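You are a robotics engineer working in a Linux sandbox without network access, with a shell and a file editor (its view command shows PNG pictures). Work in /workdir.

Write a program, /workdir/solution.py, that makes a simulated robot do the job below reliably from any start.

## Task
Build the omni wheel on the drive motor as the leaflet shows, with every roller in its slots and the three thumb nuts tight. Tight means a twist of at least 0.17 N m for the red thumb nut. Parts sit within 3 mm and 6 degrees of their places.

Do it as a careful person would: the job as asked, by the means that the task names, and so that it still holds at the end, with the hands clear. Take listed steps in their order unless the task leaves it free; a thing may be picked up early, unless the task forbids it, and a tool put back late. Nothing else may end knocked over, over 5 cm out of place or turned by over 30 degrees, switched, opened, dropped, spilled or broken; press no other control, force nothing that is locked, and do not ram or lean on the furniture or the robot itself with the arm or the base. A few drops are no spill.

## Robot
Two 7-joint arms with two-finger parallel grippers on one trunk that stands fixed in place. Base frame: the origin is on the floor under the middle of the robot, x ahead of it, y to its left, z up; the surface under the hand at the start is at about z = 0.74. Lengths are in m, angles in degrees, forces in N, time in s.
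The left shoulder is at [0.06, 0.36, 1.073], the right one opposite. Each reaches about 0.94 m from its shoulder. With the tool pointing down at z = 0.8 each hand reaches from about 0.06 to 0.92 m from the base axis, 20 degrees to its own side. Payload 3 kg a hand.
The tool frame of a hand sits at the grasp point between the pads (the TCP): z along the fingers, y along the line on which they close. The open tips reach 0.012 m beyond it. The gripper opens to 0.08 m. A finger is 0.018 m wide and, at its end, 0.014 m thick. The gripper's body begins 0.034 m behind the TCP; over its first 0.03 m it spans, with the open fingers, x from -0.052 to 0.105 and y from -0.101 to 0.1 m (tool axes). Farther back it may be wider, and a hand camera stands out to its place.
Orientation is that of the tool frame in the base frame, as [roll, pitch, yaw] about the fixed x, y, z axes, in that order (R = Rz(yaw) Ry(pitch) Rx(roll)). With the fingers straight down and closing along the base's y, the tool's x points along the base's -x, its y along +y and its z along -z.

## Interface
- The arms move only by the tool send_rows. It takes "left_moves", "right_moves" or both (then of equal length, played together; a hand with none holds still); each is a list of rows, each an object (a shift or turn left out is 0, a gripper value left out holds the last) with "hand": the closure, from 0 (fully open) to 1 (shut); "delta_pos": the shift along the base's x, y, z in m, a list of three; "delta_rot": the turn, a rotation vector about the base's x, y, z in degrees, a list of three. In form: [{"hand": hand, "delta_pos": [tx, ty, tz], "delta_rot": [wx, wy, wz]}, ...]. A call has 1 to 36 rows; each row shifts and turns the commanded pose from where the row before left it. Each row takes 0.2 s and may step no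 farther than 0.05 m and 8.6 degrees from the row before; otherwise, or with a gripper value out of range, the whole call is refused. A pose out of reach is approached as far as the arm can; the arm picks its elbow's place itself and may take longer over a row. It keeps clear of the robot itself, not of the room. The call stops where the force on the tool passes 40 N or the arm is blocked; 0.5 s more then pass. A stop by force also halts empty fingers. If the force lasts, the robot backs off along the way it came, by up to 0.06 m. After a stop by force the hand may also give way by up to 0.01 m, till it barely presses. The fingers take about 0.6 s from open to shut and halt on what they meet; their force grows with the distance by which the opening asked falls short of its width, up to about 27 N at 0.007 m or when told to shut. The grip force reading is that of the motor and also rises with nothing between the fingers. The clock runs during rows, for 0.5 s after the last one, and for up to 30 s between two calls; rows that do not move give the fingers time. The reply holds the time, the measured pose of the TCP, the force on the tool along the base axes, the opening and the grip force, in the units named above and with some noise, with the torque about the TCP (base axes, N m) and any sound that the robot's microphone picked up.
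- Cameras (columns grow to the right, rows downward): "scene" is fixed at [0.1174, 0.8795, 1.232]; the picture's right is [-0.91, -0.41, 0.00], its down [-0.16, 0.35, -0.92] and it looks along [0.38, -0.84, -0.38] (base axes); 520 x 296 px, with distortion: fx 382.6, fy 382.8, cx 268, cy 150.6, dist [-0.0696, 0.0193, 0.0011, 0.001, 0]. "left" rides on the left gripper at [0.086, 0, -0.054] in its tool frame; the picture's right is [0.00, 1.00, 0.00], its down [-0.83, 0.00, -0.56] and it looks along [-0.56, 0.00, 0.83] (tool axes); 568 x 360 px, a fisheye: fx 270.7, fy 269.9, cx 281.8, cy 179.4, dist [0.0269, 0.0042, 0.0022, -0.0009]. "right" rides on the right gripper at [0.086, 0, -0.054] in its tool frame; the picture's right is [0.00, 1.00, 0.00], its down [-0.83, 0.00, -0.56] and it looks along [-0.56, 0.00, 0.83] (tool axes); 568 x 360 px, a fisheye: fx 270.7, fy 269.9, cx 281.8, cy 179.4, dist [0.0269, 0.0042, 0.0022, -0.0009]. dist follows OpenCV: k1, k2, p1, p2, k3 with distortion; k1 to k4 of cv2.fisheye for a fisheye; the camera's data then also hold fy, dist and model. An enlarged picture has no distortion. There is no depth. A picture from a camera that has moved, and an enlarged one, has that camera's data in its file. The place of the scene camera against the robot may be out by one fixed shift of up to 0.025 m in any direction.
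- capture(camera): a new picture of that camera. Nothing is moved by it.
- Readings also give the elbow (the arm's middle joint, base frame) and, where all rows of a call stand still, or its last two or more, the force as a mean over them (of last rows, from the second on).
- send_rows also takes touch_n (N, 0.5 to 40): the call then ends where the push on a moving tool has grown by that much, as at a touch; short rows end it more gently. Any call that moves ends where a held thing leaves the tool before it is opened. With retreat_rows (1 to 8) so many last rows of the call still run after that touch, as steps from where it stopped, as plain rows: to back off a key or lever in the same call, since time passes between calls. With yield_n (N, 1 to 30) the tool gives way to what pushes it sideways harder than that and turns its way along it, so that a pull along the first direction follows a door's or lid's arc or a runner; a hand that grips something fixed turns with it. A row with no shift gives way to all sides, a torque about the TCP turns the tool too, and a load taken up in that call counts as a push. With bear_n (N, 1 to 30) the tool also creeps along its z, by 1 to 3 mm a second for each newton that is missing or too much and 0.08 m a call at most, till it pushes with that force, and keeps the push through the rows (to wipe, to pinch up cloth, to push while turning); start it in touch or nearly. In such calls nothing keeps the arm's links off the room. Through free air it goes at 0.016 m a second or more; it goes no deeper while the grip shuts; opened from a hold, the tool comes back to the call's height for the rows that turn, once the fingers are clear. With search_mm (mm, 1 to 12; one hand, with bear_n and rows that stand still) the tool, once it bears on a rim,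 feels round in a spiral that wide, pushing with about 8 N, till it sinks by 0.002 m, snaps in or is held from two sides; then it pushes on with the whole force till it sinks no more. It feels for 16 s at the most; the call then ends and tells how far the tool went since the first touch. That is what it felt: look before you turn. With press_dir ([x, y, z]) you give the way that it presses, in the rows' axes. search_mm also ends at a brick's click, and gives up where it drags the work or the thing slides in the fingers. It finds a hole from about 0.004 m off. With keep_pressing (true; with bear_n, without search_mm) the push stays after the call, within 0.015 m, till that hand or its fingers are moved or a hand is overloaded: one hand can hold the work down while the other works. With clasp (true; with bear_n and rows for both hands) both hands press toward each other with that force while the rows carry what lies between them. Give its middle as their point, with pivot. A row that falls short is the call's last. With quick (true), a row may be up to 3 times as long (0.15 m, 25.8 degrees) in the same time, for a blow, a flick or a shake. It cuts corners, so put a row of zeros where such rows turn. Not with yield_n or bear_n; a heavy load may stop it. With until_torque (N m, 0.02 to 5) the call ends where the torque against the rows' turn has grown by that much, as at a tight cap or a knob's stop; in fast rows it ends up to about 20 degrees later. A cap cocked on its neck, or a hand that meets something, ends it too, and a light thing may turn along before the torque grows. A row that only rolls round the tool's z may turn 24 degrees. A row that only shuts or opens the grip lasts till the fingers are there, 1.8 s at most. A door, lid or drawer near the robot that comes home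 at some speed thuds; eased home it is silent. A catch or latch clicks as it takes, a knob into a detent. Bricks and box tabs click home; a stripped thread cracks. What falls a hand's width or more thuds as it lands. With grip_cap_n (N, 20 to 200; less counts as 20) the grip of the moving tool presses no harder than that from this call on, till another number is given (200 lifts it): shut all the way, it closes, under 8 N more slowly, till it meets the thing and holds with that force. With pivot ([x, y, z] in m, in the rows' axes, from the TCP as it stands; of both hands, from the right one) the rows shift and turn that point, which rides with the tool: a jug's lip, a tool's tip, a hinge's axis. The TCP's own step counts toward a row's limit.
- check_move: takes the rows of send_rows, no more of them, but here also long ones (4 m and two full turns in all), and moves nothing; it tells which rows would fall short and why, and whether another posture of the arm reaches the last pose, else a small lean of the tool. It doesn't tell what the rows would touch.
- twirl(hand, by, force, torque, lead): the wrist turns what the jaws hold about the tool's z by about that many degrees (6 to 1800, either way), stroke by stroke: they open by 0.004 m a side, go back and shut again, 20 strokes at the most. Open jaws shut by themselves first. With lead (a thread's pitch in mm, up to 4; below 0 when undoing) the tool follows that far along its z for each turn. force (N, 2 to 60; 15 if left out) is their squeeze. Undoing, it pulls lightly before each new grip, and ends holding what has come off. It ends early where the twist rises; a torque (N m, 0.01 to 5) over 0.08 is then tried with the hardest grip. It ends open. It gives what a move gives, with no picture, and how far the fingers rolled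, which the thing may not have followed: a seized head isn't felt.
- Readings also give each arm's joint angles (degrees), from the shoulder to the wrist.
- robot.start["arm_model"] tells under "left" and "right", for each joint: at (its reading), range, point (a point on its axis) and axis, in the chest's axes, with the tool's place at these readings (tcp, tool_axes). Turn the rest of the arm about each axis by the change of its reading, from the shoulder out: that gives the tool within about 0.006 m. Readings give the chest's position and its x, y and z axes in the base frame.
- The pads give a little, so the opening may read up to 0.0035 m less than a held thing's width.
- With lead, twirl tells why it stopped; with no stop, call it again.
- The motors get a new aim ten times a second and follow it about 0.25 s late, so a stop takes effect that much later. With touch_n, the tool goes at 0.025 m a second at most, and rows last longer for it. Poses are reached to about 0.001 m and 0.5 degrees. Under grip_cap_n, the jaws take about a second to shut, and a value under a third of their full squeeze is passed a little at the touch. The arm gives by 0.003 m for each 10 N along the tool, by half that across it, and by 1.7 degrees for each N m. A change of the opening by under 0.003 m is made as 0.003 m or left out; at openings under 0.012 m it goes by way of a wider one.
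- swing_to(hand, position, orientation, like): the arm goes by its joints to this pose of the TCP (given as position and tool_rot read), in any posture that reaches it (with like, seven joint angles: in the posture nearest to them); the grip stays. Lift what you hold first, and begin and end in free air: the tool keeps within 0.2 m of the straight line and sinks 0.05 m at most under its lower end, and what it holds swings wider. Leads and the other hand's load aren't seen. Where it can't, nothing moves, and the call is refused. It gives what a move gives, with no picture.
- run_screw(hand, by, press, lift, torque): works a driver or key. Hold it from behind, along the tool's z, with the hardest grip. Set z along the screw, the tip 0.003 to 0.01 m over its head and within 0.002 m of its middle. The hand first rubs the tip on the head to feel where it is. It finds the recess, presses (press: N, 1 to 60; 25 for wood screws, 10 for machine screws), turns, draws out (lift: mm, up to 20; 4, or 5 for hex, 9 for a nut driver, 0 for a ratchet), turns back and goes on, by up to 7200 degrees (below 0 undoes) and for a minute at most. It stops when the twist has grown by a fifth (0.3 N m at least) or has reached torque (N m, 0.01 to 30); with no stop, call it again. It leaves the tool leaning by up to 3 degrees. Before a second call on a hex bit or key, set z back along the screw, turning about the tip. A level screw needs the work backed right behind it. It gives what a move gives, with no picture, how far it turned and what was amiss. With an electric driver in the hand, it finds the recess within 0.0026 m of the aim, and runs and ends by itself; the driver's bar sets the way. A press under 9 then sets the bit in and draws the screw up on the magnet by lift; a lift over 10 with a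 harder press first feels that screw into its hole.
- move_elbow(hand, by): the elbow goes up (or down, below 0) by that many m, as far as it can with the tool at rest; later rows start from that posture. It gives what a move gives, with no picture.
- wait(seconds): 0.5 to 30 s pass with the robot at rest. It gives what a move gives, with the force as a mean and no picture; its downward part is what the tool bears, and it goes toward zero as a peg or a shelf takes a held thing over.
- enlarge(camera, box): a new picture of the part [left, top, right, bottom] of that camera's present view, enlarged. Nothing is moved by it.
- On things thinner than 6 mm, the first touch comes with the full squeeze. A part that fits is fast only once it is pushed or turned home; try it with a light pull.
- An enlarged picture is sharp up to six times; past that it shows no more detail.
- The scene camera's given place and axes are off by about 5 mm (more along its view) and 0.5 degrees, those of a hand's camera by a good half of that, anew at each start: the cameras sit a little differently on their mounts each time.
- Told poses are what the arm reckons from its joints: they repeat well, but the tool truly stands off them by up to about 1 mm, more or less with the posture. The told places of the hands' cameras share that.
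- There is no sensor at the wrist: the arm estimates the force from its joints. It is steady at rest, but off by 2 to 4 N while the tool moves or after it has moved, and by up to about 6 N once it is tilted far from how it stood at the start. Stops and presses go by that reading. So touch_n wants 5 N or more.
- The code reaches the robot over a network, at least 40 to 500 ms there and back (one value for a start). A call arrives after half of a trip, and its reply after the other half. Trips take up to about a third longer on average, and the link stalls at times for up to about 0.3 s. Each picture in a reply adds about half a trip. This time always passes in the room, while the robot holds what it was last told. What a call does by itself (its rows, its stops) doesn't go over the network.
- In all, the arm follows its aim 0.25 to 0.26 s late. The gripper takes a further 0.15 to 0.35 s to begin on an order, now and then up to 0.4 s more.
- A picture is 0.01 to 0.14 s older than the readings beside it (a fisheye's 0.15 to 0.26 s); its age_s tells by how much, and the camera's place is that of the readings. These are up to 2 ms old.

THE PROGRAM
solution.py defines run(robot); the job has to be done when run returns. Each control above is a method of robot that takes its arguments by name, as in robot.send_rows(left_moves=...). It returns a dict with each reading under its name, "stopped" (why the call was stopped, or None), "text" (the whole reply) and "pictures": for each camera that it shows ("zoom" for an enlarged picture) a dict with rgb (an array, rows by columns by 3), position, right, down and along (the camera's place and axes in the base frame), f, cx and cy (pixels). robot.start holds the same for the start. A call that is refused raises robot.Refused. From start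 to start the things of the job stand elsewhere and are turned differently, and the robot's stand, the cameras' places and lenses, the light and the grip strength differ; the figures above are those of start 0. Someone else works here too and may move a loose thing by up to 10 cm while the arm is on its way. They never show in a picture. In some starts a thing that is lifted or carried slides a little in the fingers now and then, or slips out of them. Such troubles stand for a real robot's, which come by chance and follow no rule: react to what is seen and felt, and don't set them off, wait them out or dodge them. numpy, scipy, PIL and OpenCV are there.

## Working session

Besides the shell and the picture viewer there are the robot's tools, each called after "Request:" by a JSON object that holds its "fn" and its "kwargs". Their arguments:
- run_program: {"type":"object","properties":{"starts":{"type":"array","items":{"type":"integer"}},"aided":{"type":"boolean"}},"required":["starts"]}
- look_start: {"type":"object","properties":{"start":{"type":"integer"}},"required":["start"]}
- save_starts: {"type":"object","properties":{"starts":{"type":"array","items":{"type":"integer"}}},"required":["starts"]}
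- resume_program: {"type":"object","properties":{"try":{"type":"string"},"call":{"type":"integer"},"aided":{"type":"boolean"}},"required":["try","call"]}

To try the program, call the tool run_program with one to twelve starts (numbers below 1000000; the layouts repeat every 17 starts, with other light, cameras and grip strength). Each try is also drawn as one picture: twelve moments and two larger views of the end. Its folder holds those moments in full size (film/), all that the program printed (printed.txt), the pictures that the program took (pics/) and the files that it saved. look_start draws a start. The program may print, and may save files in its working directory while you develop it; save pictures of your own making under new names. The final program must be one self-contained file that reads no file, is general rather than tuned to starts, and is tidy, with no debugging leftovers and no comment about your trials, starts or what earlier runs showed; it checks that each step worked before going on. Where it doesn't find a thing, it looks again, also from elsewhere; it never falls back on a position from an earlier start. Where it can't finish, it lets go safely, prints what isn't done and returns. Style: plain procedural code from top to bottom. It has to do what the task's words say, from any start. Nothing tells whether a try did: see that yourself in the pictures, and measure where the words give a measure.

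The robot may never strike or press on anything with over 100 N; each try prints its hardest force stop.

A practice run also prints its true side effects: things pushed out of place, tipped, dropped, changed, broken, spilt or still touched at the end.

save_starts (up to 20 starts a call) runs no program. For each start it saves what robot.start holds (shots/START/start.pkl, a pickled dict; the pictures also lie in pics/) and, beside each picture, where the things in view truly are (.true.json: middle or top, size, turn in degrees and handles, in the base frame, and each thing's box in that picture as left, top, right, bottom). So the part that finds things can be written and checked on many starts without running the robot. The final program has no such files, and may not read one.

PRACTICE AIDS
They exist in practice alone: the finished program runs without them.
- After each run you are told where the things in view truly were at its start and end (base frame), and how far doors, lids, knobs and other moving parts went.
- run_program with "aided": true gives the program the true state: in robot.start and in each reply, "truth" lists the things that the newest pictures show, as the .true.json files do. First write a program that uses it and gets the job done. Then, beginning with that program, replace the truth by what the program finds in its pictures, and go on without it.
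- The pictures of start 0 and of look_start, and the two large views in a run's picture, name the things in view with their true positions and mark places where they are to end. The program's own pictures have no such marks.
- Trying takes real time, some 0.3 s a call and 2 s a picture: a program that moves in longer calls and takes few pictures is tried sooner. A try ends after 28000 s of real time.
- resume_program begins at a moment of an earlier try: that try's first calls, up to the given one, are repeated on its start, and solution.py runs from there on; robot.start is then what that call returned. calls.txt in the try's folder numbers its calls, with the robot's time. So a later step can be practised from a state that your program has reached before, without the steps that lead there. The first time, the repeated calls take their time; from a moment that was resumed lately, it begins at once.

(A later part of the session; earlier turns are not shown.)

```bash
cd /workdir && cat src/40_scene.py src/50_planning.py
```

```text
# ---------------------------------------------------------------- what is known of the table

SHAPES = (ORANGE, GREY, WHITE, RING, ROLLER, NUT, BUSH)
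MOTOR_CLOUDS = ([box((-0.065, 0.065), (-0.065, 0.065), (0.0, BASE_TOP), 0.01), drum(0.04, BASE_TOP, FLANGE_TOP),
                 drum(0.008, FLANGE_TOP, SHAFT_TOP)] + [drum(0.003, FLANGE_TOP, STUD_TOP, stud) for stud in STUDS])


def is_flat(shape):
    return "edges" in shape


def cloud_of(thing):
    return placed(thing["pose"], thing["shape"]["cloud"])


def seat_of(part):
    """The place of a part of the wheel, in the base frame."""
    return compose(state["motor"], part["pose"])


def mounted():
    return [part for part in state["parts"] if part["on"]]


def loose(shape):
    return [thing for thing in state["things"] if thing["shape"] is shape]


def forget(thing):
    state["things"] = [other for other in state["things"] if other is not thing]


def on_wheel(pose):
    return pose[0][2] > TABLE + FLANGE_TOP


def astray(part):
    """The loose things of a part's shape that lie at its place on the wheel without being seated."""
    return [thing for thing in loose(part["shape"]) if on_wheel(thing["pose"]) and apart(thing["pose"][0], seat_of(part)[0]) < 0.02]


def lacking(shape):
    """How many things of a shape are still to be mounted but not known to lie anywhere."""
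    return max(0, sum(part["shape"] is shape and not part["on"] for part in state["parts"]) - len(loose(shape)))


def fixed_clouds(parts=None):
    """The leaflet, the motor and the parts on it: those that are mounted unless others are named."""
    if not state["motor"]:
        return []
    return ([placed(state["leaflet"], LEAFLET_CLOUD)] + [placed(state["motor"], cloud) for cloud in MOTOR_CLOUDS]
            + [placed(state["motor"], cloud_of(part)) for part in parts or mounted()])


def obstacles(without=None):
    columns = [drum(0.085, TABLE, shoulder(arm)[2] + 0.08, shoulder(arm)) for arm in HANDS]
    return np.vstack(columns + fixed_clouds() + [cloud_of(thing) for thing in state["things"] if thing is not without])


def standing_over(z):
    """What may hide something at this height from the cameras."""
    return [np.maximum(cloud, [-9, -9, z]) for cloud in fixed_clouds() if cloud[:, 2].max() > z + 0.003]


def take_note(view):
    """Brings the list of loose things up to date with a picture."""
    size = view["image"].shape[0]
    for shape in SHAPES:
        if not loose(shape) and not lacking(shape):
            continue
        hiding = standing_over(TABLE + shape["height"]) + fixed_clouds()[:1]
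        if shape is NUT or shape is BUSH:
            hiding += [cloud_of(thing) for thing in loose(ORANGE)]
        poses = [pose for _, pose in (find_flat if is_flat(shape) else find_small)(view, shape, *footprint(view, TABLE), hiding)]
        seen = unhidden(view, hiding)
        for thing in loose(shape):
            replaced = any(is_flat(shape) or shape is BUSH or apart(pose[0], thing["pose"][0]) < 0.016 for pose in poses)
            if replaced or sample(seen, np.clip(project(view, cloud_of(thing)), 0, size)).all():
                forget(thing)
        state["things"] += [{"shape": shape, "pose": pose} for pose in poses]


def note_perched(view):
    """Looks in a picture for lacking things that lie on a plate or on the motor, or lean on something."""
    top = seat_of(top_plate())[0]
    wheel = np.r_[top[:2], max(top[2], TABLE + FLANGE_TOP)]
    plates = [thing["pose"][0] for thing in state["things"] if is_flat(thing["shape"])]
    for shape in filter(lacking, SHAPES):
        known = ([cloud_of(thing) for thing in loose(shape)] + fixed_clouds()[:1]
                 + [placed(seat_of(part), shape["cloud"]) for part in mounted() if part["shape"] is shape])
        if is_flat(shape):
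            found = find_leaning(view, shape, *footprint(view, TABLE), known) or find_leaning(view, shape, wheel, 0.17, known)
        else:
            found = [result for floor in plates + [wheel] for result in find_small(view, shape, floor, 0.09, known)]
        if found:
            state["things"].append({"shape": shape, "pose": max(found, key=lambda result: result[0])[1]})


def note_bare_table(view):
    """Keeps the places that show nothing but table top, as spots to set things aside."""
    grain = 0.005
    centre, half = footprint(view, TABLE)
    image, seen, places = plan_of(view, centre, half, grain, ())
    shares = image / (image.sum(2, keepdims=True) + 1)
    wood = (np.abs(shares - WOOD / WOOD.sum()).sum(2) < 0.09) & (image.sum(2) > 0.6 * WOOD.sum()) & (seen > 0)
    bare = cv2.erode(wood.astype(np.uint8), np.ones((17, 17), np.uint8), borderValue=0)
    state["bare"] += list(places[::6, ::6][bare[::6, ::6] > 0])


def overview(hand, x, y, height=0.58, far=0.34):
    """A picture of the table from high over a place."""
    frame = rot_y(22) @ DOWN
    travel(hand, (np.array([x, y, TABLE + height]) - frame @ MOUNT[0], frame))
    set_fingers(hand, 0.08)
    return look(hand, box((x - 0.28, x + far), (y - 0.3, y + 0.3), (TABLE, TABLE)))


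def look_down(point, distance, radius, hands=HANDS, yaws=range(-180, 180, 30)):
    """A picture of the surroundings of a point from nearly straight above, and the hand that took it."""
    hand = travel_to_any([viewpoint(point, distance, yaw, 20, 8) for yaw in yaws], hands)
    set_fingers(hand, 0.08)
    return look(hand, circle(radius, point[2], 12, point)), hand


def survey():
    """Looks over the whole table."""
    for hand, y in (("left", 0.42), ("right", 0.03), ("right", -0.33)):
        view = overview(hand, 0.44, y)
        take_note(view)
        note_bare_table(view)


def search():
    """Looks for the things that are lacking: where the last trouble was, over the whole table, then place by place."""
    motor = state["motor"][0]
    places = [state["trouble at"], None, motor] + [motor + 0.13 * direction(angle) for angle in (0, 90, 180, 270)]
    places += [(x, y) for x, sign in ((0.62, 1), (0.36, -1)) for y in sign * np.linspace(-0.55, 0.55, 6)]
    for place in places[0 if state["bare"] else 1:]:
        if not any(lacking(shape) for shape in SHAPES):
            break
        try:
            if place is None:
                survey()
            else:
                view = look_down(np.r_[place[:2], TABLE], 0.36, 0.19)[0]
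                take_note(view)
                note_perched(view)
        except Trouble as trouble:
            recover(trouble)
    state["unfound"] = sum(lacking(shape) for shape in SHAPES)


def find_motor_and_leaflet():
    for x, y, height in ((0.44, 0.05, 0.58), (0.5, -0.05, 0.52), (0.4, 0.12, 0.5), (0.46, -0.15, 0.58)):
        view = overview("right", x, y, height, 0.5)
        leaflet = find_leaflet(view)
        motor = leaflet and find_motor(view, [placed(leaflet, LEAFLET_CLOUD)])
        if motor:
            state.update(leaflet=leaflet, motor=motor)
            return
    raise Trouble("the motor and the leaflet were not found")


def calibrate(hand):
    """Finds how the camera sits on this hand, and the motor's place, from four views of the motor."""
    motor = state["motor"]
    middle, yaws = motor[0] + 0.07 * UP, np.arange(-180, 180, 15)
    joints, awkward = postures(hand, [viewpoint(middle, 0.25, yaw, 0, 27) for yaw in yaws])
    spin, views = 25 * (len(state["failed"]) % 3), []
    for wrist, tilt in ((40, 0), (-45, 0), (-130, 0), (-90, 28)):
        yaw = yaws[np.argmin(np.abs(joints[:, 6] - wrist - spin) + 100 * awkward)]
        travel(hand, viewpoint(middle, 0.25, yaw, tilt, 27 - 0.6 * tilt))
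        views.append(look(hand, motor[0] + np.vstack([circle(0.092, 0, 12), circle(0.035, STUD_TOP, 12)])))
    options = [[match_pose(view, MOTOR, motor, (angle - 2, angle, angle + 2)) for view in views] for angle in (0, 90, 180, 270)]
    best = max(options, key=lambda option: sum(score for score, _ in option))
    poses = [fit(view, MOTOR, guess, (0.003, 0.005, 0.4, 2))[0] for view, (_, guess) in zip(views, best)]
    correction, motor, quality = solve_mount(views, poses)
    if quality < 0.45:
        raise Trouble("the %s camera's views of the motor do not agree" % hand)
    state["mount"][hand], state["motor"] = correction, motor
    state["calibrated"].append(hand)


# ---------------------------------------------------------------- choosing grips

HOVER = 0.11
NUT_GAP = 0.034


def hold(grip, width, gap, penalty=0.0, mounts=True):
    """A way to hold a thing: the tool's pose in the thing's frame, the width between the pads and the opening around it."""
    return {"held": inverse(grip), "width": width, "gap": gap, "penalty": penalty, "mounts": mounts}


def from_above(tip, tilt):
    """A tool pose, leaning away from its camera by a tilt, whose lowest fingertip corner is as deep as this point."""
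    frame = rot_y(tilt) @ DOWN
    return np.array(tip) + 0.009 * abs(np.sin(np.radians(tilt))) * UP - FINGERTIP * frame[:, 2], frame


def plate_holds(shape, depth, tilts):
    """The pads wedge into two gaps, between the hub and the arms that flank the gap between them."""
    return [hold(compose((np.zeros(3), rot_z(shape["gaps_at"])),
                         from_above((0.034 - 0.003 * np.tan(np.radians(tilt)), 0, -depth), tilt)), 0.072, 0.08, tilt / 60)
            for tilt in tilts]


def spins(step, first=(np.zeros(3), np.eye(3))):
    return [((first[0], first[1] @ rot_z(angle)), 0.0) for angle in range(0, 360, step)]


# drop: how far over its place a thing is let go, at the least and at the most. turns: the turns that leave it as it is,
# each with a cost. play: how far it may be seen off its place, sideways, in height and in lean.
# The bush's last hold serves to stand it up when it has fallen over. The nut's last ones take it when it lies on its
# rim, and lay it on its rim when it is upside down.
END_GRIP = (np.array([-FINGERTIP - AXLE_RADIUS - 0.0012, 0, 0]), rot_y(90) @ rot_z(90))
FLAT = {"turns": spins(60), "play": (0.004, 0.002, 1.5)}
GREY.update(FLAT, drop=(0.0, 0.002), holds=plate_holds(GREY, 0.0105, (14, 24)))
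ORANGE.update(FLAT, drop=(0.0, 0.002), holds=plate_holds(ORANGE, 0.012, (0, 14, 24)))
WHITE.update(FLAT, drop=(0.0, 0.011), holds=plate_holds(WHITE, 0.0065, (0, 10)))
RING.update(FLAT, drop=(0.0, 0.003),
            holds=[hold(compose((np.zeros(3), rot_z(angle)), from_above((0, 0, -0.0055), tilt)), 0.078, 0.08, abs(tilt) / 60)
                   for angle in (0, 30) for tilt in (0, 15, -15, 30)])
BUSH.update(drop=(0.029, 0.032), turns=spins(15) + spins(15, (-BUSH_HEIGHT * UP, rot_x(180))), play=(0.0025, 0.007, 9.0),
            holds=[hold(from_above((0, 0, -0.009 - tilt / 8000), tilt), 2 * BUSH_RADIUS, 0.036, tilt / 60, tilt < 20)
                   for tilt in (0, 8, 15, 30, 42)]
            + [hold(backed((-0.007 * UP, rot_y(68) @ DOWN), 0.006), 2 * BUSH_RADIUS, 0.036, 2.5, False)])
NUT.update(drop=(0.0, 0.002), turns=spins(15), play=(0.0025, 0.008, 9.0),
           holds=[hold(from_above((0, 0, -0.0115 - abs(tilt) / 20000), tilt), 0.024, NUT_GAP, abs(tilt) / 40, tilt < 30)
                  for tilt in (0, 7, 15, -12, 24, -24, 36)]
           + [hold(backed((-0.005 * UP, rot_y(tilt) @ DOWN), 0.007), 0.024, NUT_GAP, 1.5) for tilt in (62, 72, 84)]
           + [hold(compose((np.zeros(3), rot_x(180)), from_above((-0.0045, 0, 0.0015), 50)), 0.024, NUT_GAP, 2.5, False)])
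ROLLER.update(drop=(0.0, 0.004), play=(0.0022, 0.003, 9.0),
              turns=[((np.zeros(3), rot_x(flip) @ rot_z(lean)), abs(lean) / 50)
                     for flip in (0, 180) for lean in (0, 8, -8, 18, -18, 30, -30)],
              holds=[hold(END_GRIP, 2 * ROLLER_HALF, 0.046)]
              + [hold(compose((np.zeros(3), rot_y(-90)), from_above((0, 0, -0.004 - abs(tilt) / 10000), tilt)),
                      2 * ROLLER_RADIUS, 0.034, abs(tilt) / 60, False) for tilt in (0, 10, -10, 20, -20, 32)])


def tool_at(pose, held):
    """The tool's pose that has a held thing at this pose."""
    return compose(pose, inverse(held))


def variants(shape, pose):
    return [(compose(pose, change), penalty) for change, penalty in shape["turns"]]


def least_costly(costs, extra):
    """The lowest sum of a cost and its dearer extra, which is worked out only where it can matter; and its number."""
    best = (np.inf, None)
    for number in np.argsort(costs):
        if costs[number] >= best[0]:
            break
        total = costs[number] + extra(number)
        if total < best[0]:
            best = (total, number)
    return best


def best_pick(hand, thing, way, cloud):
    """Cost of the best pick of a thing with this hold, and the thing's pose turned to suit it."""
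    options = variants(thing["shape"], thing["pose"])
    poses = [tool_at(pose, way["held"]) for pose, _ in options]
    costs = reach_costs(hand, poses, [backed(pose, HOVER) for pose in poses]) + [penalty for _, penalty in options]
    screens = cloud[cloud[:, 2] > max(TABLE + 0.05, thing["pose"][0][2] + 0.06)]

    def cramped(number):
        room = clearance(poses[number], way["gap"], cloud)
        hover = backed(poses[number], HOVER)
        if room < 0.002 or clearance(hover, way["gap"], cloud) < 0.02:
            return np.inf
        eye = placed(hover, MOUNT[0])
        ray = eye - thing["pose"][0]
        beside = screens - thing["pose"][0] - np.outer(np.clip((screens[:, 2] - thing["pose"][0][2]) / ray[2], 0, 1), ray)
        hidden = np.linalg.norm(beside, axis=1).min() < 0.015
        return np.inf if hidden else max(0.0, 1 - room / 0.004) + 0.3 * max(0.0, 1 - room / 0.012)

    cost, number = least_costly(costs, cramped)
    return cost, number is not None and options[number][0]


def release_height(pose, gap, cloud, least, most):
    """How far over a pose the hand has to stay to be clear of everything; infinite if that is more than the most."""
    height = least
    while height <= most:
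        room = clearance(raised(pose, height), gap, cloud)
        if room >= 0.0008:
            return height
        height += max(0.0003, 0.0008 - room)
    return np.inf


def best_seat(hand, shape, way, seats, cloud):
    """Cost of the best way to set a thing with this hold on one of the seats, its pose there, and that seat's number."""
    options = [(pose, penalty, number) for number, seat in enumerate(seats) for pose, penalty in variants(shape, seat)]
    poses = [tool_at(pose, way["held"]) for pose, _, _ in options]
    costs = reach_costs(hand, poses, [raised(pose, 0.1) for pose in poses]) + [option[1] for option in options]
    leaflet = fixed_clouds()[0]

    def cramped(number):
        near_leaflet = clearance(raised(poses[number], 0.02), way["gap"], leaflet) < 0.018
        return np.inf if near_leaflet else 60 * release_height(poses[number], way["gap"], cloud, *shape["drop"])

    cost, number = least_costly(costs, cramped)
    return (cost,) + ((None, None) if number is None else options[number][::2])


def plan(things, seats, mounting):
    """The best hand, thing and hold with which to bring one of these like things to one of the seats, or None."""
    best, seatings = None, {}
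    for thing in things:
        cloud = obstacles(thing)
        for hand in HANDS:
            for kind, way in enumerate(thing["shape"]["holds"]):
                if mounting and not way["mounts"]:
                    continue
                if (hand, kind) not in seatings:
                    seatings[hand, kind] = best_seat(hand, thing["shape"], way, seats, cloud)[0]
                cost = (seatings[hand, kind] - 0.6 * parked(hand) + way["penalty"]
                        + 10 * min(0.19, apart(thing["pose"][0], state["motor"][0])))
                if cost < (best["cost"] if best else np.inf):
                    pick_cost, pose = best_pick(hand, thing, way, cloud)
                    if cost + pick_cost < (best["cost"] if best else np.inf):
                        best = {"cost": cost + pick_cost, "hand": hand, "thing": thing, "way": way, "pose": pose,
                                "tries": 2 * mounting}
    return best


def spare_seats(shape, pose):
    """Poses on the bare table, close to where a thing lay, in which it is out of the way and easy to take again."""
    radius = shape.get("radius", AXLE_HALF)
    cloud = obstacles()
    spots = [spot for spot in state["bare"] if 0.3 < spot[0] < 0.7 and abs(spot[1]) < 0.6
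             and apart(spot, state["motor"][0]) > 0.18 + radius and placed(inverse(state["leaflet"]), spot)[0] < -0.07 - radius]
    rooms = [np.linalg.norm(cloud[:, :2] - spot[:2], axis=1).min() - radius for spot in spots]
    costs = [apart(spot, pose[0]) + 12 * max(0.0, 0.035 - room) if room > 0.008 else np.inf for spot, room in zip(spots, rooms)]
    height, frames = shape["height"], tipped(90, 180)[::6] if shape is ROLLER else [np.eye(3)]
    if shape is NUT and pose[1][2, 2] < -0.8:
        height, frames = NUT_RADIUS, tipped(98)[::4]
    return [(spots[number] + height * UP, frame)
            for number in np.argsort(costs)[:12:3] if np.isfinite(costs[number]) for frame in frames]


def trapped(thing):
    """Whether the finished wheel would leave no easy way to take this loose thing."""
    cloud = np.vstack(fixed_clouds(state["parts"]) + [obstacles(thing)])
    return (apart(thing["pose"][0], state["motor"][0]) < 0.19
            and all(best_pick(hand, thing, way, cloud)[0] + way["penalty"] - 0.6 * parked(hand) > 1.2
                    for way in thing["shape"]["holds"] for hand in HANDS))


def in_the_way(shape):
    """The loose things that have to be moved aside before one of this shape is mounted."""
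    others = [thing for thing in state["things"] if thing["shape"] is not shape]
    found = [thing for thing in others if on_wheel(thing["pose"]) or (shape is GREY and trapped(thing))]
    for plate in loose(shape) if is_flat(shape) else ():
        found += [thing for thing in others if not is_flat(thing["shape"])
                  and np.linalg.norm((cloud_of(thing) - plate["pose"][0])[:, :2], axis=1).min() < shape["radius"] + 0.001]
    return found


def choices(parts):
    """Picks that bring one of these like parts nearer to its place, the most fitting first; None for those that fail."""
    shape = parts[0]["shape"]
    wanted = [thing for thing in loose(shape) if on_wheel(thing["pose"])] or loose(shape)
    neighbours = [thing for thing in state["things"] if thing["shape"] is not shape
                  and any(apart(thing["pose"][0], other["pose"][0]) < 0.12 for other in wanted)]
    for thing in in_the_way(shape) + [None] + wanted + neighbours:
        if thing is None:
            yield plan(wanted, [seat_of(part) for part in parts], True)
        else:
            seats = spare_seats(thing["shape"], thing["pose"])
            yield seats and plan([thing], seats, False)
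```

```bash
cd /workdir && cat src/60_handling.py src/70_steps.py
```

```text
# ---------------------------------------------------------------- picking and setting down

def around(shape, pose, margin=0.012):
    """The corners of a box around a thing, to frame a picture."""
    cloud = placed(pose, shape["cloud"])
    return box(*zip(cloud.min(0) - [margin, margin, 0], cloud.max(0) + [margin, margin, 0]))


def refit(view, shape, guess, spread, reach):
    """A close fit that leaves out what the motor and its parts hide."""
    return fit_closely(view, shape, guess, spread, reach, standing_over(placed(guess, shape["cloud"])[:, 2].max()))


def locate(hand, thing, reach):
    """Takes a picture of a loose thing and sets its pose right; forgets it if it is not there."""
    shape = thing["shape"]
    view = look(hand, around(shape, thing["pose"]))
    pose, quality = refit(view, shape, thing["pose"], (0.004, 0.004, shape["sway"], 8), reach)
    if shape is NUT and quality < 0.9:
        rival = refit(view, shape, compose(thing["pose"], (-NUT_HEIGHT * UP, rot_x(180))), (0.004, 0.004, 2, 8), 0.006)
        if rival[1] > max(0.6, quality):
            thing["pose"] = rival[0]
            raise Trouble("the nut lies the other way up")
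    if quality < 0.6:
        forget(thing)
        raise Trouble("the %s is not where it was" % shape["name"])
    thing["pose"] = pose


def pick(choice):
    """Takes a loose thing in the chosen way and lifts it."""
    hand, thing, way = choice["hand"], choice["thing"], choice["way"]
    shape = thing["shape"]
    thing["pose"] = choice["pose"]
    travel(hand, backed(tool_at(thing["pose"], way["held"]), HOVER))
    set_fingers(hand, way["gap"])
    for distance, reach in ((0.035, 0.006), (0.0, 0.002)):
        locate(hand, thing, reach)
        grip = tool_at(thing["pose"], way["held"])
        if clearance(grip, way["gap"], obstacles(thing)) < 0.0005:
            raise Trouble("there is no room to grip the %s that way" % shape["name"])
        stopped = move(hand, backed(grip, distance), 0.015) if distance else feel(hand, grip)
        if stopped and np.linalg.norm(tool(hand)[0] - grip[0]) > 0.0015:
            forget(thing)
            raise Trouble("the fingers met something over the %s" % shape["name"])
    settle(hand, grip)
    width = set_fingers(hand, 0.0)
    forget(thing)
    if not -0.005 < width - way["width"] < 0.004:
        set_fingers(hand, max(way["gap"], min(0.08, width + 0.008)))
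        raise Trouble("the grip on the %s closed to %.1f mm" % (shape["name"], 1000 * width))
    state["load"][hand] = {"shape": shape, "held": compose(inverse(tool(hand)), thing["pose"]), "way": way, "width": width,
                           "tries": choice["tries"], "origin": thing["pose"]}
    move(hand, raised(tool(hand), 0.008), 0.004)
    check_load(hand)
    if on_wheel(thing["pose"]):
        rise(hand)
    else:
        move(hand, backed(raised(grip, 0.008), HOVER))
    check_load(hand)
    if is_flat(shape) and abs(thing["pose"][0][2] - shape["height"] - TABLE) < 0.003:
        state["bare"].append(np.r_[thing["pose"][0][:2], TABLE])


def check_load(hand):
    load = state["load"][hand]
    if opening(hand) < load["width"] - 0.004:
        raise Trouble("the %s slipped out of the fingers" % load["shape"]["name"])


def measure_load(hand, more=()):
    """Sees how the thing lies in the fingers. The picture shows more points too, and is returned."""
    load = state["load"][hand]
    view = look(hand, np.vstack([around(load["shape"], compose(tool(hand), load["held"]), 0.007), *more]))
    check_load(hand)
    pose, quality = None, -1.0
    for slide in ((0, 0, 0), (0.007, 0, 0.003), (-0.007, 0, 0.003), (0, 0, 0.007)):
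        if quality < 0.8:
            guess = compose(view["tool"], (load["held"][0] + slide, load["held"][1]))
            pose, quality = max((pose, quality), fit_closely(view, load["shape"], guess, (0.002, 0.002, 4, 3), 0.003),
                                key=lambda result: result[1])
    if quality < 0.55:
        raise Trouble("the %s is not seen well in the fingers" % load["shape"]["name"])
    load["held"] = compose(inverse(view["tool"]), pose)
    return view


def let_go(hand, pose):
    """Opens the fingers and draws them up. The load becomes a loose thing at this pose, which is returned."""
    load = state["load"][hand]
    set_fingers(hand, load["way"]["gap"])
    thing = {"shape": load["shape"], "pose": pose}
    state["load"][hand] = None
    state["things"].append(thing)
    move(hand, raised(tool(hand), 0.012), 0.006)
    move(hand, raised(tool(hand), 0.075))
    return thing


def set_aside(hand):
    """Sets the load down on a bare spot of the table, or else where it came from."""
    load = state["load"][hand]
    seats = spare_seats(load["shape"], load["origin"])
    seat = (seats and best_seat(hand, load["shape"], load["way"], seats, obstacles())[1]) or load["origin"]
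    travel(hand, raised(tool_at(seat, load["way"]["held"]), 0.1))
    if load["tries"] == 0:
        load["tries"] -= 1
        measure_load(hand)
    goal = tool_at(seat, load["held"])
    if not move(hand, raised(goal, 0.03), 0.015):
        feel(hand, raised(goal, min(0.02, release_height(goal, load["way"]["gap"], obstacles(), 0.0, 0.02))), 6)
    check_load(hand)
    locate(hand, let_go(hand, seat), 0.006)


# ---------------------------------------------------------------- the wheel

NUT_STARTED = 0.1422
NUT_TWISTS = (0.23, 0.19)


def wheel_parts():
    """The parts in the leaflet's order, with their places in the motor's frame. Like parts share a step."""
    z = FLANGE_TOP
    steps = [(BUSH, [((z + BUSH_HEIGHT) * UP, np.eye(3))])]
    for shape in (GREY, ORANGE, WHITE, RING):
        z += shape["height"]
        steps.append((shape, [(z * UP, np.eye(3))]))
        if shape is GREY or shape is ORANGE:
            steps.append((ROLLER, [(ROLLER_CIRCLE * direction(angle) + (z - POCKET_SINK) * UP, rot_z(angle + 90) @ rot_y(90))
                                   for angle in shape["gaps_at"] + 60 * np.arange(6)]))
    steps.append((NUT, [(stud + NUT_STARTED * UP, np.eye(3)) for stud in STUDS]))
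    return [{"shape": shape, "pose": pose, "step": step, "on": False, "turned": False, "tightened": 0}
            for step, (shape, poses) in enumerate(steps) for pose in poses]


def next_parts():
    """The parts of the first step that is not complete."""
    missing = [part for part in state["parts"] if not part["on"]]
    return [part for part in missing if part["step"] == missing[0]["step"]]


def top_plate():
    """The uppermost plate or ring on the motor, or else the motor itself."""
    bare = {"shape": MOTOR, "pose": (np.zeros(3), np.eye(3)), "step": -1}
    return ([bare] + [part for part in mounted() if is_flat(part["shape"])])[-1]


def shift_motor(part, pose):
    """Takes the motor to stand where a part of it is seen at this pose."""
    state["motor"] = (np.r_[pose[0][:2], TABLE], rot_z(heading((pose[1] @ part["pose"][1].T)[:, 0])))


def track(view, hiding=()):
    """Follows the motor, which may slide on the table, by its uppermost plate. Tells whether that is in its place."""
    plate = top_plate()
    guess = seat_of(plate)
    covers = fixed_clouds()[1 + len(MOTOR_CLOUDS):] if plate["shape"] is MOTOR else standing_over(guess[0][2])
    pose, quality = fit_closely(view, plate["shape"], guess, (0.002, 0.001, 0.4, 1.5), 0.003, covers + list(hiding))
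    found = quality > 0.55 and abs(pose[0][2] - guess[0][2]) < 0.003
    if found:
        shift_motor(plate, pose)
    return found


def inspect(view, part):
    """Whether a part is seen in its place, and its pose if it is seen there or near."""
    shape, seat = part["shape"], seat_of(part)
    pose, quality = refit(view, shape, seat, (0.002, 0.003, 3, 3), 0.004)
    if quality < 0.58:
        return False, None
    sideways, height, lean = shape["play"]
    ray = (seat[0] - view["pose"][0]) / np.linalg.norm(seat[0] - view["pose"][0])
    tilt = np.degrees(np.cross(seat[1][:, 2], pose[1][:, 2]))
    seated = (np.linalg.norm(np.cross(pose[0] - seat[0], ray)) < sideways and pose[0][2] - seat[0][2] < height
              and np.linalg.norm(tilt) < lean and abs(tilt @ ray) < 2.5)
    return seated, no_lower(view, pose, seat[0][2])


def check_wheel(hands=HANDS):
    """Finds the motor anew and sees which of the small parts over its uppermost plate are in their places."""
    plate = top_plate()
    unsure = [part for part in state["parts"] if part["step"] == plate["step"] + 1 and not is_flat(part["shape"])]
    yaws, sightings = np.arange(-180, 180, 30), []
    for _ in range(3):
        centre = state["motor"][0] + max(FLANGE_TOP, plate["pose"][0][2]) * UP
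        view, hand = look_down(centre, 0.2, 0.09, hands, yaws)
        yaws = yaws[np.abs(wrap(yaws - heading(-view["tool"][1][:, 0]))) > 40]
        if not track(view):
            wide = look_down(centre, 0.38, 0.2, (hand,))[0]
            score, pose = match_pose(wide, plate["shape"], seat_of(plate), np.arange(-28, 29, 2))
            if score > 0.3:
                shift_motor(plate, pose)
            continue
        sightings = [(part, *inspect(view, part)) for part in unsure]
        for part, seated, _ in sightings:
            if seated:
                record(part, True)
        unsure = [part for part, seated, pose in sightings if not seated and (pose or part["on"])]
        if not unsure:
            state["doubt"] = False
            return
    if not sightings:
        raise Trouble("the motor was not found again")
    for part, seated, pose in sightings:
        if not seated and not part["turned"]:
            record(part, False, pose)
    state["doubt"] = False
    raise Trouble("a %s is not in its place" % unsure[0]["shape"]["name"])


def record(part, seated, pose=None):
    """Notes that a part is in its place, or that it is loose at a pose near it, or that it is not there."""
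    part["on"] = seated
    for thing in astray(part):
        forget(thing)
    if pose and not seated:
        state["things"].append({"shape": part["shape"], "pose": pose})


def lower(hand, seat, entry):
    """Brings the load down onto its seat, which it begins to enter this far above, as far as the hand has room."""
    load = state["load"][hand]
    move(hand, raised(tool_at(seat, load["held"]), entry + 0.016), 0.012)
    measure_load(hand)
    goal = tool_at(seat, load["held"])
    least, most = load["shape"]["drop"]
    drop = release_height(goal, load["way"]["gap"], obstacles(), least, most + 0.004)
    if not np.isfinite(drop):
        raise Trouble("the hand has no room to put the %s on" % load["shape"]["name"])
    if not feel(hand, raised(goal, entry + 0.004)):
        settle(hand, raised(goal, entry + 0.004))
    for size in (0.0, 0.0012, 0.002, 0.002):
        if size:
            wiggle(hand, seat[0], size)
        feel(hand, raised(goal, drop))
        check_load(hand)
        short = tool(hand)[0][2] - goal[0][2] - drop
        if short < 0.002:
            return
    if short > 0.0035:
        raise Trouble("the %s does not go down" % load["shape"]["name"])


def press_home(hand, pose):
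    """Works a plate that hangs on the rollers' ends down, with the open fingers on either side of its hub."""
    travel_to_any([(pose[0] + 0.05 * UP, rot_z(heading(pose[1][:, 0]) + angle) @ DOWN) for angle in range(30, 360, 60)], (hand,))
    set_fingers(hand, 0.072)
    goal = (np.r_[pose[0][:2], pose[0][2] + FINGERTIP - 0.009], tool(hand)[1])
    for size in (0.001, 0.002):
        feel(hand, goal)
        wiggle(hand, pose[0], size)
    feel(hand, goal)
    move(hand, raised(tool(hand), 0.1))


def put_on(hand, parts):
    """Mounts the load as one of these like parts and sees that it is in its place."""
    load = state["load"][hand]
    shape = load["shape"]
    load["tries"] -= 1
    parts = [part for part in parts if not astray(part)] or parts
    _, seat, number = best_seat(hand, shape, load["way"], [seat_of(part) for part in parts], obstacles())
    if not seat:
        raise Trouble("no way was found to mount the %s" % shape["name"])
    part, place = parts[number], compose(inverse(state["motor"]), seat)
    entry = 0.016 if shape is ROLLER else STUD_TOP + shape["height"] - place[0][2]
    travel(hand, raised(tool_at(seat, load["way"]["held"]), max(entry + 0.035, STUD_TOP + 0.04 - place[0][2])))
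    state["doubt"] = True
    below = [] if is_flat(shape) else [placed(seat_of(top_plate()), 0.8 * top_plate()["shape"]["cloud"])]
    view = measure_load(hand, below)
    if below and not track(view, [placed(compose(view["tool"], load["held"]), shape["cloud"])]):
        raise Trouble("the motor is not where it was")
    seat = compose(state["motor"], place)
    lower(hand, seat, entry)
    let_go(hand, seat)
    seated, pose = inspect(look(hand, around(shape, seat)), part)
    record(part, seated, pose or seat)
    if not seated:
        raise Trouble("the %s is not seen in its place" % shape["name"])
    state["doubt"] = False


def seat_plate(part):
    """Looks again at a plate that was not seen in its place, and presses it home if it hangs."""
    for _ in range(3):
        view, hand = look_down(seat_of(part)[0], 0.2, 0.09)
        seated, pose = inspect(view, part)
        if pose:
            record(part, seated, pose)
        if seated or (pose and part["shape"] is GREY):
            break
        if pose:
            press_home(hand, pose)
        else:
            state["failed"].append(state["aim"])
    state["doubt"] = False


def grip_nut(hand, nut):
    """Turns the open hand back, sees where the nut is and takes hold of it."""
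    roll(hand, 100 - side(hand) * (joint_angles(hand)[6] + 45), 23.9)
    guess = seat_of(nut)
    pose, quality = fit_closely(look(hand, around(NUT, guess)), NUT, guess, (0.003, 0.003, 1, 8), 0.003)
    if quality < 0.65:
        raise Trouble("the nut is not seen on its stud")
    state["motor"] = (state["motor"][0] + (pose[0] - guess[0]) * [1, 1, 0], state["motor"][1])
    nut["pose"] = (np.r_[nut["pose"][0][:2], pose[0][2] - TABLE], nut["pose"][1])
    grip = (pose[0], rot_z(heading(-tool(hand)[1][:, 0])) @ DOWN)
    if feel(hand, grip) if tool(hand)[0][2] - pose[0][2] > 0.005 else move(hand, grip):
        raise Trouble("the fingers met something over the nut")
    if abs(set_fingers(hand, 0.0) - 0.0235) > 0.003:
        raise Trouble("the fingers did not close on the nut")


def tighten(nut):
    """Screws a nut down stroke by stroke, until two strokes in a row meet the twist at once.

    Every stroke goes on as far as the grip holds. A grip that keeps slipping is asked for the smaller twist.
    """
    hand = travel_to_any([(seat_of(nut)[0] + 0.045 * UP, rot_z(yaw) @ DOWN) for yaw in range(-180, 180, 30)])
    set_fingers(hand, NUT_GAP)
    state["doubt"] = True
    firm = 0
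    for stroke in range(28):
        try:
            grip_nut(hand, nut)
            nut["turned"] = True
            if nut["pose"][0][2] > top_plate()["pose"][0][2] + NUT_HEIGHT + 0.0013:
                roll(hand, -190, 23.9, 0.001)
            else:
                firm = firm + 1 if roll(hand, -42, 6, until_torque=NUT_TWISTS[stroke >= 20]) else 0
                roll(hand, -140, 15, until_torque=0.4)
        finally:
            set_fingers(hand, NUT_GAP)
        if firm == 2:
            nut["tightened"] += 1
            state["doubt"] = False
            move(hand, raised(tool(hand), 0.06), 0.012)
            return
    raise Trouble("the nut does not get tight")


# ---------------------------------------------------------------- the job

def fetch(parts):
    """Picks up one of these like parts, or else a thing that has to be moved aside first."""
    shape = parts[0]["shape"]
    if lacking(shape) == len(parts) or sum(lacking(other) for other in SHAPES) > state["unfound"]:
        search()
    choice = next(filter(None, choices(parts)), None)
    if not choice:
        state["doubt"] = True
        for thing in loose(shape)[:3]:
            take_note(look_down(thing["pose"][0], 0.3, 0.15)[0])
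        raise Trouble("no %s was found that a hand can take" % shape["name"])
    if choice["tries"] and is_flat(shape) and not on_wheel(choice["pose"]):
        check_wheel((choice["hand"],))
    pick(choice)


def advance():
    """Does the next piece of work; tells whether the job is done."""
    parts = next_parts()
    holders = [hand for hand in HANDS if state["load"][hand]]
    slack = [part for part in mounted() if part["shape"] is NUT and part["tightened"] < (1 if parts else 2)]
    covered = parts and is_flat(parts[0]["shape"]) and astray(parts[0])
    if len(state["calibrated"]) < 2:
        if not state["calibrated"] or state["failed"]:
            find_motor_and_leaflet()
        calibrate("left" if state["calibrated"] else "right")
    elif holders and state["load"][holders[0]]["tries"] > 0:
        put_on(holders[0], parts)
    elif holders:
        set_aside(holders[0])
    elif state["doubt"] and covered:
        seat_plate(parts[0])
    elif state["doubt"]:
        check_wheel()
    elif slack:
        tighten(slack[0])
    elif parts:
        fetch(parts)
    else:
        check_wheel()
        return True
    return False


def recover(trouble):
    """Remembers which aim failed, sees what the hands still hold and lifts them clear."""
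    print("Trying again:", trouble)
    state["failed"].append(state["aim"])
    state["trouble at"] = tool(state["aim"][0])[0]
    for hand in HANDS:
        load = state["load"][hand]
        if load and opening(hand) < load["width"] - 0.004:
            state["load"][hand] = None
        rise(hand)


def withdraw():
    """Sets down what the hands still hold and takes them away from the work."""
    for hand in HANDS:
        for _ in range(4):
            try:
                if state["load"][hand]:
                    set_aside(hand)
                park(hand)
                break
            except Trouble as trouble:
                recover(trouble)


def build():
    """Works on until the job is done or many attempts in a row have brought nothing; tells whether it is done."""
    best, idle = 0, 0
    while idle < 40:
        try:
            if advance():
                return True
        except Trouble as trouble:
            recover(trouble)
        progress = len(state["calibrated"]) + sum(part["on"] + part["tightened"] for part in state["parts"])
        idle += 1
        if progress > best:
            best, idle, state["failed"] = progress, 0, []
    return False


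def run(robot):
    state.update({"robot": robot, "reading": robot.start, "mount": {hand: np.zeros(6) for hand in HANDS}, "calibrated": [],
                  "motor": None, "leaflet": None, "parts": wheel_parts(), "things": [], "bare": [], "unfound": 0,
                  "load": {hand: None for hand in HANDS}, "doubt": False, "failed": [], "trouble at": None})
    state["aim"] = ("right", tool("right"))
    rows = [{"delta_pos": [0.0, 0.0, 0.04]}] * 4
    command("send_rows", left_moves=rows, right_moves=rows)
    done = build()
    withdraw()
    if done:
        print("The wheel is built and its three nuts are tight.")
    else:
        undone = [part["shape"]["name"] + (" (not tight)" if part["on"] else "") for part in state["parts"]
                  if not part["on"] or (part["shape"] is NUT and not part["tightened"])]
        print("Not done:", ", ".join(undone) or "the last check of the wheel")
```

```bash
cd /workdir && cat dev/hooks.py dev/drop2.py dev/stop.py blob.py; head -c 300 dev/blob.py; cat tmp/lg.sh
```

```text
import pickle as _pk, os as _os, base64 as _b64, zlib as _z, time as _t
np.set_printoptions(precision=1, suppress=True, linewidth=200)
_n = [0]; _calls = [0]; _log = open('log.txt', 'w')
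def say(*a):
    _log.write('%6.1f c%d ' % (state['reading']['time_s'], _calls[0]) + ' '.join(map(str, a)) + '\n'); _log.flush()
_print = print
def print(*a):
    say('TROUBLE' if not a[0].startswith('The wheel') else '', *a)
    if a[0].startswith('Not done'): _print('Not done')
def _wrap(name):
    def deco(f):
        old = globals()[name]
        globals()[name] = lambda *a, **k: f(old, *a, **k)
    return deco
def _rel(p, q):
    return '%s mm %s deg' % ((p[0] - q[0]) * 1000, Rotation.from_matrix(p[1] @ q[1].T).as_rotvec(degrees=True))
@_wrap('look')
def _(old, hand, points):
    v = old(hand, points); _calls[0] += 1
    d = dict(v); d['image'] = np.clip(np.round(v['image']), 0, 255).astype(np.uint8); d['side'] = hand; d['time'] = state['reading']['time_s']
    d['opening'] = opening(hand); d['mount'] = state['mount'][hand].copy(); d['points'] = np.asarray(points); d['state'] = _snap(False)
    d['image'] = cv2.imencode('.jpg', d['image'], [cv2.IMWRITE_JPEG_QUALITY, 97, cv2.IMWRITE_JPEG_SAMPLING_FACTOR, cv2.IMWRITE_JPEG_SAMPLING_FACTOR_444])[1]
    d['hand'] = []
    _pk.dump(d, open('v%03d.pkl' % _n[0], 'wb')); v['n'] = _n[0]; _n[0] += 1
    return v
@_wrap('command')
def _(old, name, **k):
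    r = old(name, **k)
    _calls[0] += 1
    extra = ' / '.join(l for l in r['text'].split('\n') if not l.startswith(('left', 'right', 'chest', 'time_s', 'stopped')))
    if (r['stopped'] and 'until_torque' not in k and 'touch_n' not in k) or extra.strip() or (r['stopped'] and 'touch_n' in k and 'changed by' not in r['stopped']):
        say('  !', name, (r['stopped'] or '')[:200], '|', extra[:200])
    return r
@_wrap('fit_closely')
def _(old, view, shape, guess, *a, **k):
    p, q = old(view, shape, guess, *a, **k)
    say('  fit v%s %s q=%.2f' % (view.get('n'), shape['name'], q), _rel(p, guess))
    _pk.dump((shape['name'], guess, p, q), open('f%03d.pkl' % view.get('n'), 'ab'))
    return p, q
@_wrap('take_note')
def _(old, view):
    old(view)
    say('note v%d' % view['n'], 'lacking', [(s['colour'], lacking(s)) for s in SHAPES if lacking(s)], 'loose', len(state['things']))
@_wrap('feel')
def _(old, hand, pose, *a, **k):
    r = old(hand, pose, *a, **k); say('  feel', 'TOUCH' if r else '', _rel(tool(hand), pose), 'F', state['reading'][hand + '_wrist_force']); return r
@_wrap('set_fingers')
def _(old, hand, w):
    r = old(hand, w)
    if w == 0: say('  shut', r, state['reading'][hand + '_gripper_force'], state['reading'][hand + '_wrist_force'])
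    return r
@_wrap('pick')
def _(old, c):
    g = tool_at(c['pose'], c['way']['held'])
    say('PICK' if c['tries'] else 'PICK-ASIDE', c['thing']['shape']['name'], c['hand'], 'cost %.2f' % c['cost'], c['pose'][0] * 1000, 'd %.0f' % (1000 * apart(c['pose'][0], state['motor'][0])), 'lean %.0f yaw %.0f' % (lean_of(g[1][:, 2]), heading(-g[1][:, 0])), 'w', c['way']['width'], postures(c['hand'], [g])[0][0].round())
    return old(c)
@_wrap('lower')
def _(old, hand, seat, entry):
    try: old(hand, seat, entry)
    finally: l = state['load'][hand]; say('  lowered', 'load-seat', _rel(compose(tool(hand), l['held']), seat), 'held', _rel(l['held'], l['way']['held']))
@_wrap('roll')
def _(old, hand, angle, *a, **k):
    q = joint_angles(hand)[6]; r = old(hand, angle, *a, **k)
    if k: say('  roll', angle, k, 'STOP' if r else 'free', 'turned %.0f' % abs(joint_angles(hand)[6] - q))
    return r
@_wrap('grip_nut')
def _(old, hand, nut):
    old(hand, nut); say('  nut z %.1f' % (1000 * nut['pose'][0][2]), hand, joint_angles(hand).round())
@_wrap('calibrate')
def _(old, h):
    old(h); say('CAL', h, state['mount'][h][:3] * 1000, np.degrees(state['mount'][h][3:]), state['motor'][0] * 1000, '%.1f' % heading(state['motor'][1][:, 0]))
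for _name in ('wiggle', 'press_home', 'check_wheel', 'seat_plate', 'tighten', 'set_aside', 'search', 'withdraw'):
    def _f(old, *a, _name=_name, **k):
        say(_name.upper()); return old(*a, **k)
    _wrap(_name)(_f)
@_wrap('advance')
def _(old):
    _pk.dump(_snap(), open('c%04d.pkl' % _calls[0], 'wb'))
    r = old()
    if r: say('DONE', state['motor'][0] * 1000, '%.1f' % heading(state['motor'][1][:, 0]))
    return r
@_wrap('run')
def _(old, robot):
    try:
        if 'BLOB' in globals(): restore(robot, BLOB, CALLS); build(); withdraw()
        else: old(robot)
    except Exception:
        import traceback; say('CRASH', traceback.format_exc()); _print('crash')
_SH = {s['name']: s for s in SHAPES}
def _conv(x, to):
    if isinstance(x, dict):
        if to and x.get('name') in _SH and 'outline' in x: return '@' + x['name']
        return {k: _conv(v, to) for k, v in x.items()}
    if isinstance(x, list): return [_conv(v, to) for v in x]
    if not to and isinstance(x, str) and x.startswith('@'): return _SH[x[1:]]
    return x
def _snap(full=True):
    s = _conv({k: v for k, v in state.items() if k not in ('robot', 'reading') and (full or k != 'bare')}, True)
    if full:
        st = state['robot'].start
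        s['_start'] = {k: st[k] for k in ('arm_model', 'chest position', 'chest axes')}
        s['_start']['pictures'] = {h: dict(st['pictures'][h], rgb=np.zeros(st['pictures'][h]['rgb'].shape[:2] + (0,))) for h in HANDS}
        s['_reading'] = {k: v for k, v in state['reading'].items() if k not in ('pictures', 'truth')}
    return s
def restore(robot, blob, calls):
    s = _conv(_pk.loads(_z.decompress(_b64.b64decode(blob))), False); s.pop('_reading')
    reading = dict(robot.start); robot.start.update(s.pop('_start')); _calls[0] = calls
    state.update(s, robot=robot, reading=reading)
    command('wait', seconds=0.5)


def _truth(name):
    for t in state['reading'].get('truth') or []:
        if isinstance(t, dict) and name in str(t.get('name')): say('   TRUTH', {k: v for k, v in t.items() if 'box' not in k})
def _drop(rng, thing, target=None, tumble=0):
    shape = thing['shape']
    c = plan([thing], [seat_of(p) for p in state['parts'] if p['shape'] is shape][:1], True)
    if not c: say('no plan', shape['name']); return
    pick(c); hand = c['hand']; load = state['load'][hand]
    p = compose(tool(hand), load['held'])[0]
    end = np.r_[state['motor'][0][:2], TABLE + STUD_TOP + 0.05 + shape['height']]
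    share = rng.uniform(0.3, 1.0) if is_flat(shape) else rng.uniform(0.05, 0.4)
    goal = p + share * (end - p) if target is None else np.r_[target[:2], p[2]]
    move(hand, (tool(hand)[0] + max(0.0, end[2] - 0.02 - p[2]) * is_flat(shape) * UP, turn(np.radians(tumble) * tool(hand)[1][:, 1]) @ tool(hand)[1]))
    shift = (goal - p) * [1, 1, 0]; n = max(3, int(np.ceil(np.linalg.norm(shift) / 0.025)))
    rows = [{'delta_pos': (shift / n).tolist()} for _ in range(n)]
    rows[-3]['hand'] = 0.0
    command('send_rows', **{hand + '_moves': rows}); set_fingers(hand, 0.08); state['load'][hand] = None
    move(hand, raised(tool(hand), 0.05))
    v, _ = look_down(np.r_[goal[:2], TABLE], 0.36, 0.19, (hand,))
    say('DROPPED', shape['name'], 'v%d' % v['n'], goal * 1000)
    take_note(v); k = len(state['things']); note_perched(v)
    for t in state['things'][k:]: say('FALLEN', t['shape']['name'], t['pose'][0] * 1000, 'lean %.0f' % np.degrees(np.arccos(t['pose'][1][2, 2])))
    if lacking(shape):
        say('NOTFOUND', shape['name'])
        look_down(np.r_[goal[:2], TABLE], 0.26, 0.15, (hand,), [y for y in range(-180, 180, 30) if abs(wrap(y - heading(-v['tool'][1][:, 0]))) > 50])
        command('capture', camera=hand); _truth(shape['name'])
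def _tidy():
    for _ in range(2):
        for thing in loose(NUT):
            if thing['pose'][1][2, 2] < 0.9 and not thing.get('done'):
                thing['done'] = True
                c = plan([thing], [seat_of(state['parts'][-1])], True)
                if not c:
                    seats = spare_seats(NUT, thing['pose']); c = seats and plan([thing], seats, False)
                if not c: say('NOPLAN for fallen nut'); continue
                pick(c); hand = c['hand']
                if c['tries']:
                    measure_load(hand); state['load'][hand]['tries'] = -1
                set_aside(hand)
                t = loose(NUT)[-1]; t['done'] = bool(c['tries'])
                say('TIDIED', t['pose'][0] * 1000, 'lean %.0f' % np.degrees(np.arccos(t['pose'][1][2, 2])))
def build():
    while len(state['calibrated']) < 2:
        try: advance()
        except Trouble as t: recover(t)
    search()
    rng = np.random.default_rng(int(state['motor'][0][0] * 1e6))
    jobs = [(NUT, k) for k in range(3)] + [(ROLLER, 0), (RING, 0), (WHITE, 0), (GREY, 0)]
    nuts = [t['pose'][0] for t in loose(NUT)]
    for shape, k in jobs:
        try:
            if not loose(shape): continue
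            thing = min(loose(shape), key=lambda t: apart(t['pose'][0], nuts[min(k, len(nuts) - 1)]))
            plates = loose(ORANGE) + loose(GREY)
            _drop(rng, thing, plates[rng.integers(len(plates))]['pose'][0] + np.r_[rng.uniform(-0.04, 0.04, 2), 0] if shape is ROLLER else None, rng.uniform(-35, 35) * (shape is NUT))
            if shape is NUT: _tidy()
        except Trouble as t:
            recover(t)
            for hand in HANDS:
                if state['load'][hand]:
                    try: set_aside(hand)
                    except Trouble as t: recover(t)
    return True


_adv = advance
def advance():
    return _adv() or bool(state['parts'][0]['on'])
import sys,base64,zlib
run,call=sys.argv[1],int(sys.argv[2])
b=base64.b64encode(zlib.compress(open(f'/workdir/runs/{run}/c{call:04d}.pkl','rb').read())).decode()
open('/workdir/dev/blob.py','w').write(f"BLOB={b!r}\nCALLS={call}\n")
BLOB='eJzVWXtcFNUe57E8BDIlJcvXdkvlemFbWJ5e9IxSjoqQiBWZBAvMsrvt7qyzswnqvXrzFTrVxxwzX/lKryQY4iMtdNA0zbhGes2bV0tL08QUrNSS8p4558yyLCibfvTjnT+Wc87vd87v9/39zvfM7wxTVfOn9vFBz9/ESCHAyjptvCg3VRbGwItChM1ptZdocgtYjtFYnRbepOc4fYkohOVyTAFrc/Ccs4AX54lCANIUhSBbIVaZJ6b5zBBTffPFWeJoMTLNNy1whmgMEgIK+RI7I0/xMySJpa9gqb#!/bin/sh
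# events out of the ordinary
for d in /workdir/runs/$1*; do echo "== $(basename $d) picks $(grep -c 'PICK' $d/log.txt) grip $(grep -m1 shut $d/log.txt | awk '{print $5}') wiggles $(grep -c WIGGLE $d/log.txt) strokes $(grep -c 'nut z' $d/log.txt)"
grep -E "ASIDE [a-z]|TROUBLE|CRASH|!|PRESS_HOME|DONE|${2:-zzzz}" $d/log.txt | sed -E 's/the force on the tool changed by.*/touch/; s/ star plate//; s/blue roller/roller/; s/  +/ /g; s/Trying again: //; s/(ASIDE .* d [0-9]+ lean [0-9]+).*/\1/' | cut -c1-${3:-150} | head -${4:-25}; done
```

```bash
cd /workdir && grep -nE "DROPPED|FALLEN|NOTFOUND|TIDIED|NOPLAN|CRASH|TROUBLE|PICK" runs/024_start15/log.txt | cut -c1-170; ls runs/024_start15/c*.pkl; tail -5 runs/024_start15/calls.txt; grep -nE "DROPPED|FALLEN|NOTFOUND|TIDIED|NOPLAN|CRASH|TROUBLE" runs/024_start{4,7,8}/log.txt | cut -c1-170
```

```text
7:  90.8 c50 PICK red thumb nut right cost 1.74 [346.5 111.3 756. ] d 121 lean 0 yaw 32 w 0.024 [ 59.  34.   0. 124.   0.  22.  27.]
13: 124.8 c72 DROPPED red thumb nut v14 [351.8 105.5 877.4]
15: 124.8 c72 PICK red thumb nut right cost 2.45 [ 366.8 -203.9  757.1] d 292 lean 7 yaw -15 w 0.024 [ 31.  17.   0. 158.  28.  11.  18.]
21: 153.0 c94 DROPPED red thumb nut v17 [ 388.6 -167.8  883. ]
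23: 153.0 c94 PICK red thumb nut right cost 1.83 [376.3 -80.5 758.4] d 175 lean 0 yaw 30 w 0.024 [ 42.  22.   0. 149.   0.   8.  11.]
29: 181.3 c116 DROPPED red thumb nut v20 [400.8 -36.  892.6]
31: 181.3 c116 PICK blue roller right cost 2.76 [249.7  20.3 752.5] d 218 lean 0 yaw 10 w 0.038 [ 64.  21.   0. 149.   0.  10.  54.]
37: 211.0 c138 DROPPED blue roller v23 [328.9 257.2 870.9]
39: 211.0 c138 PICK clamp ring right cost 2.00 [315.2  16.  748.2] d 156 lean 0 yaw 10 w 0.078 [ 56.  26.   0. 143.   0.  11.  46.]
45: 238.9 c160 DROPPED clamp ring v26 [416.1  54.7 908.5]
47: 238.9 c160 PICK white star plate left cost 2.89 [371.2 485.9 748.5] d 423 lean 10 yaw 33 w 0.072 [-23.  20.   0. 152.   6.  18.   4.]
52: 273.3 c185 DROPPED white star plate v29 [452.6 121.1 921.7]
runs/024_start15/c0001.pkl
runs/024_start15/c0018.pkl
184 273.3 s wait
185 273.3 s enlarge
186 279.1 s swing_to
187 281.0 s swing_to
188 282.3 s swing_to
runs/024_start4/log.txt:13: 142.8 c73 DROPPED red thumb nut v14 [ 437.6 -376.   879.4]
runs/024_start4/log.txt:21: 176.2 c95 DROPPED red thumb nut v17 [ 487.6 -297.   884. ]
runs/024_start4/log.txt:26: 191.3 c102 TROUBLE Trying again: the red thumb nut is not where it was
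runs/024_start4/log.txt:33: 227.5 c125 DROPPED blue roller v22 [579.4 189.4 864.9]
runs/024_start4/log.txt:41: 262.7 c149 DROPPED clamp ring v25 [512.8 -58.  904.5]
runs/024_start4/log.txt:49: 302.1 c174 DROPPED white star plate v28 [650.6 239.6 887.8]
runs/024_start4/log.txt:51: 302.1 c174 NOTFOUND white star plate
runs/024_start7/log.txt:13: 147.8 c71 DROPPED red thumb nut v14 [ 409.1 -355.9  883.5]
runs/024_start7/log.txt:21: 180.7 c91 DROPPED red thumb nut v17 [ 443.4 -140.2  894.5]
runs/024_start7/log.txt:23: 180.7 c91 FALLEN red thumb nut [ 362.3 -171.9  740. ] lean 180
runs/024_start7/log.txt:24: 180.7 c91 NOPLAN for fallen nut
runs/024_start7/log.txt:31: 232.2 c110 DROPPED red thumb nut v20 [ 609.  -105.5  882.8]
runs/024_start7/log.txt:39: 271.2 c132 DROPPED blue roller v23 [541.4 159.  864.6]
runs/024_start7/log.txt:41: 271.2 c132 FALLEN blue roller [541.9 147.7 780.5] lean 90
runs/024_start7/log.txt:48: 308.6 c154 DROPPED clamp ring v26 [488.2 -35.9 925.3]
runs/024_start7/log.txt:56: 350.8 c179 DROPPED white star plate v29 [514.7 184.8 895.9]
runs/024_start7/log.txt:63: 385.8 c201 DROPPED grey star plate v32 [449.2  79.7 895.6]
runs/024_start8/log.txt:13: 137.8 c73 DROPPED red thumb nut v14 [322.  141.5 889.2]
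runs/024_start8/log.txt:21: 171.4 c95 DROPPED red thumb nut v17 [337.8 -89.1 887.9]
runs/024_start8/log.txt:29: 202.7 c114 DROPPED red thumb nut v20 [303.7 -64.5 891.2]
runs/024_start8/log.txt:31: 202.7 c114 NOTFOUND red thumb nut
```

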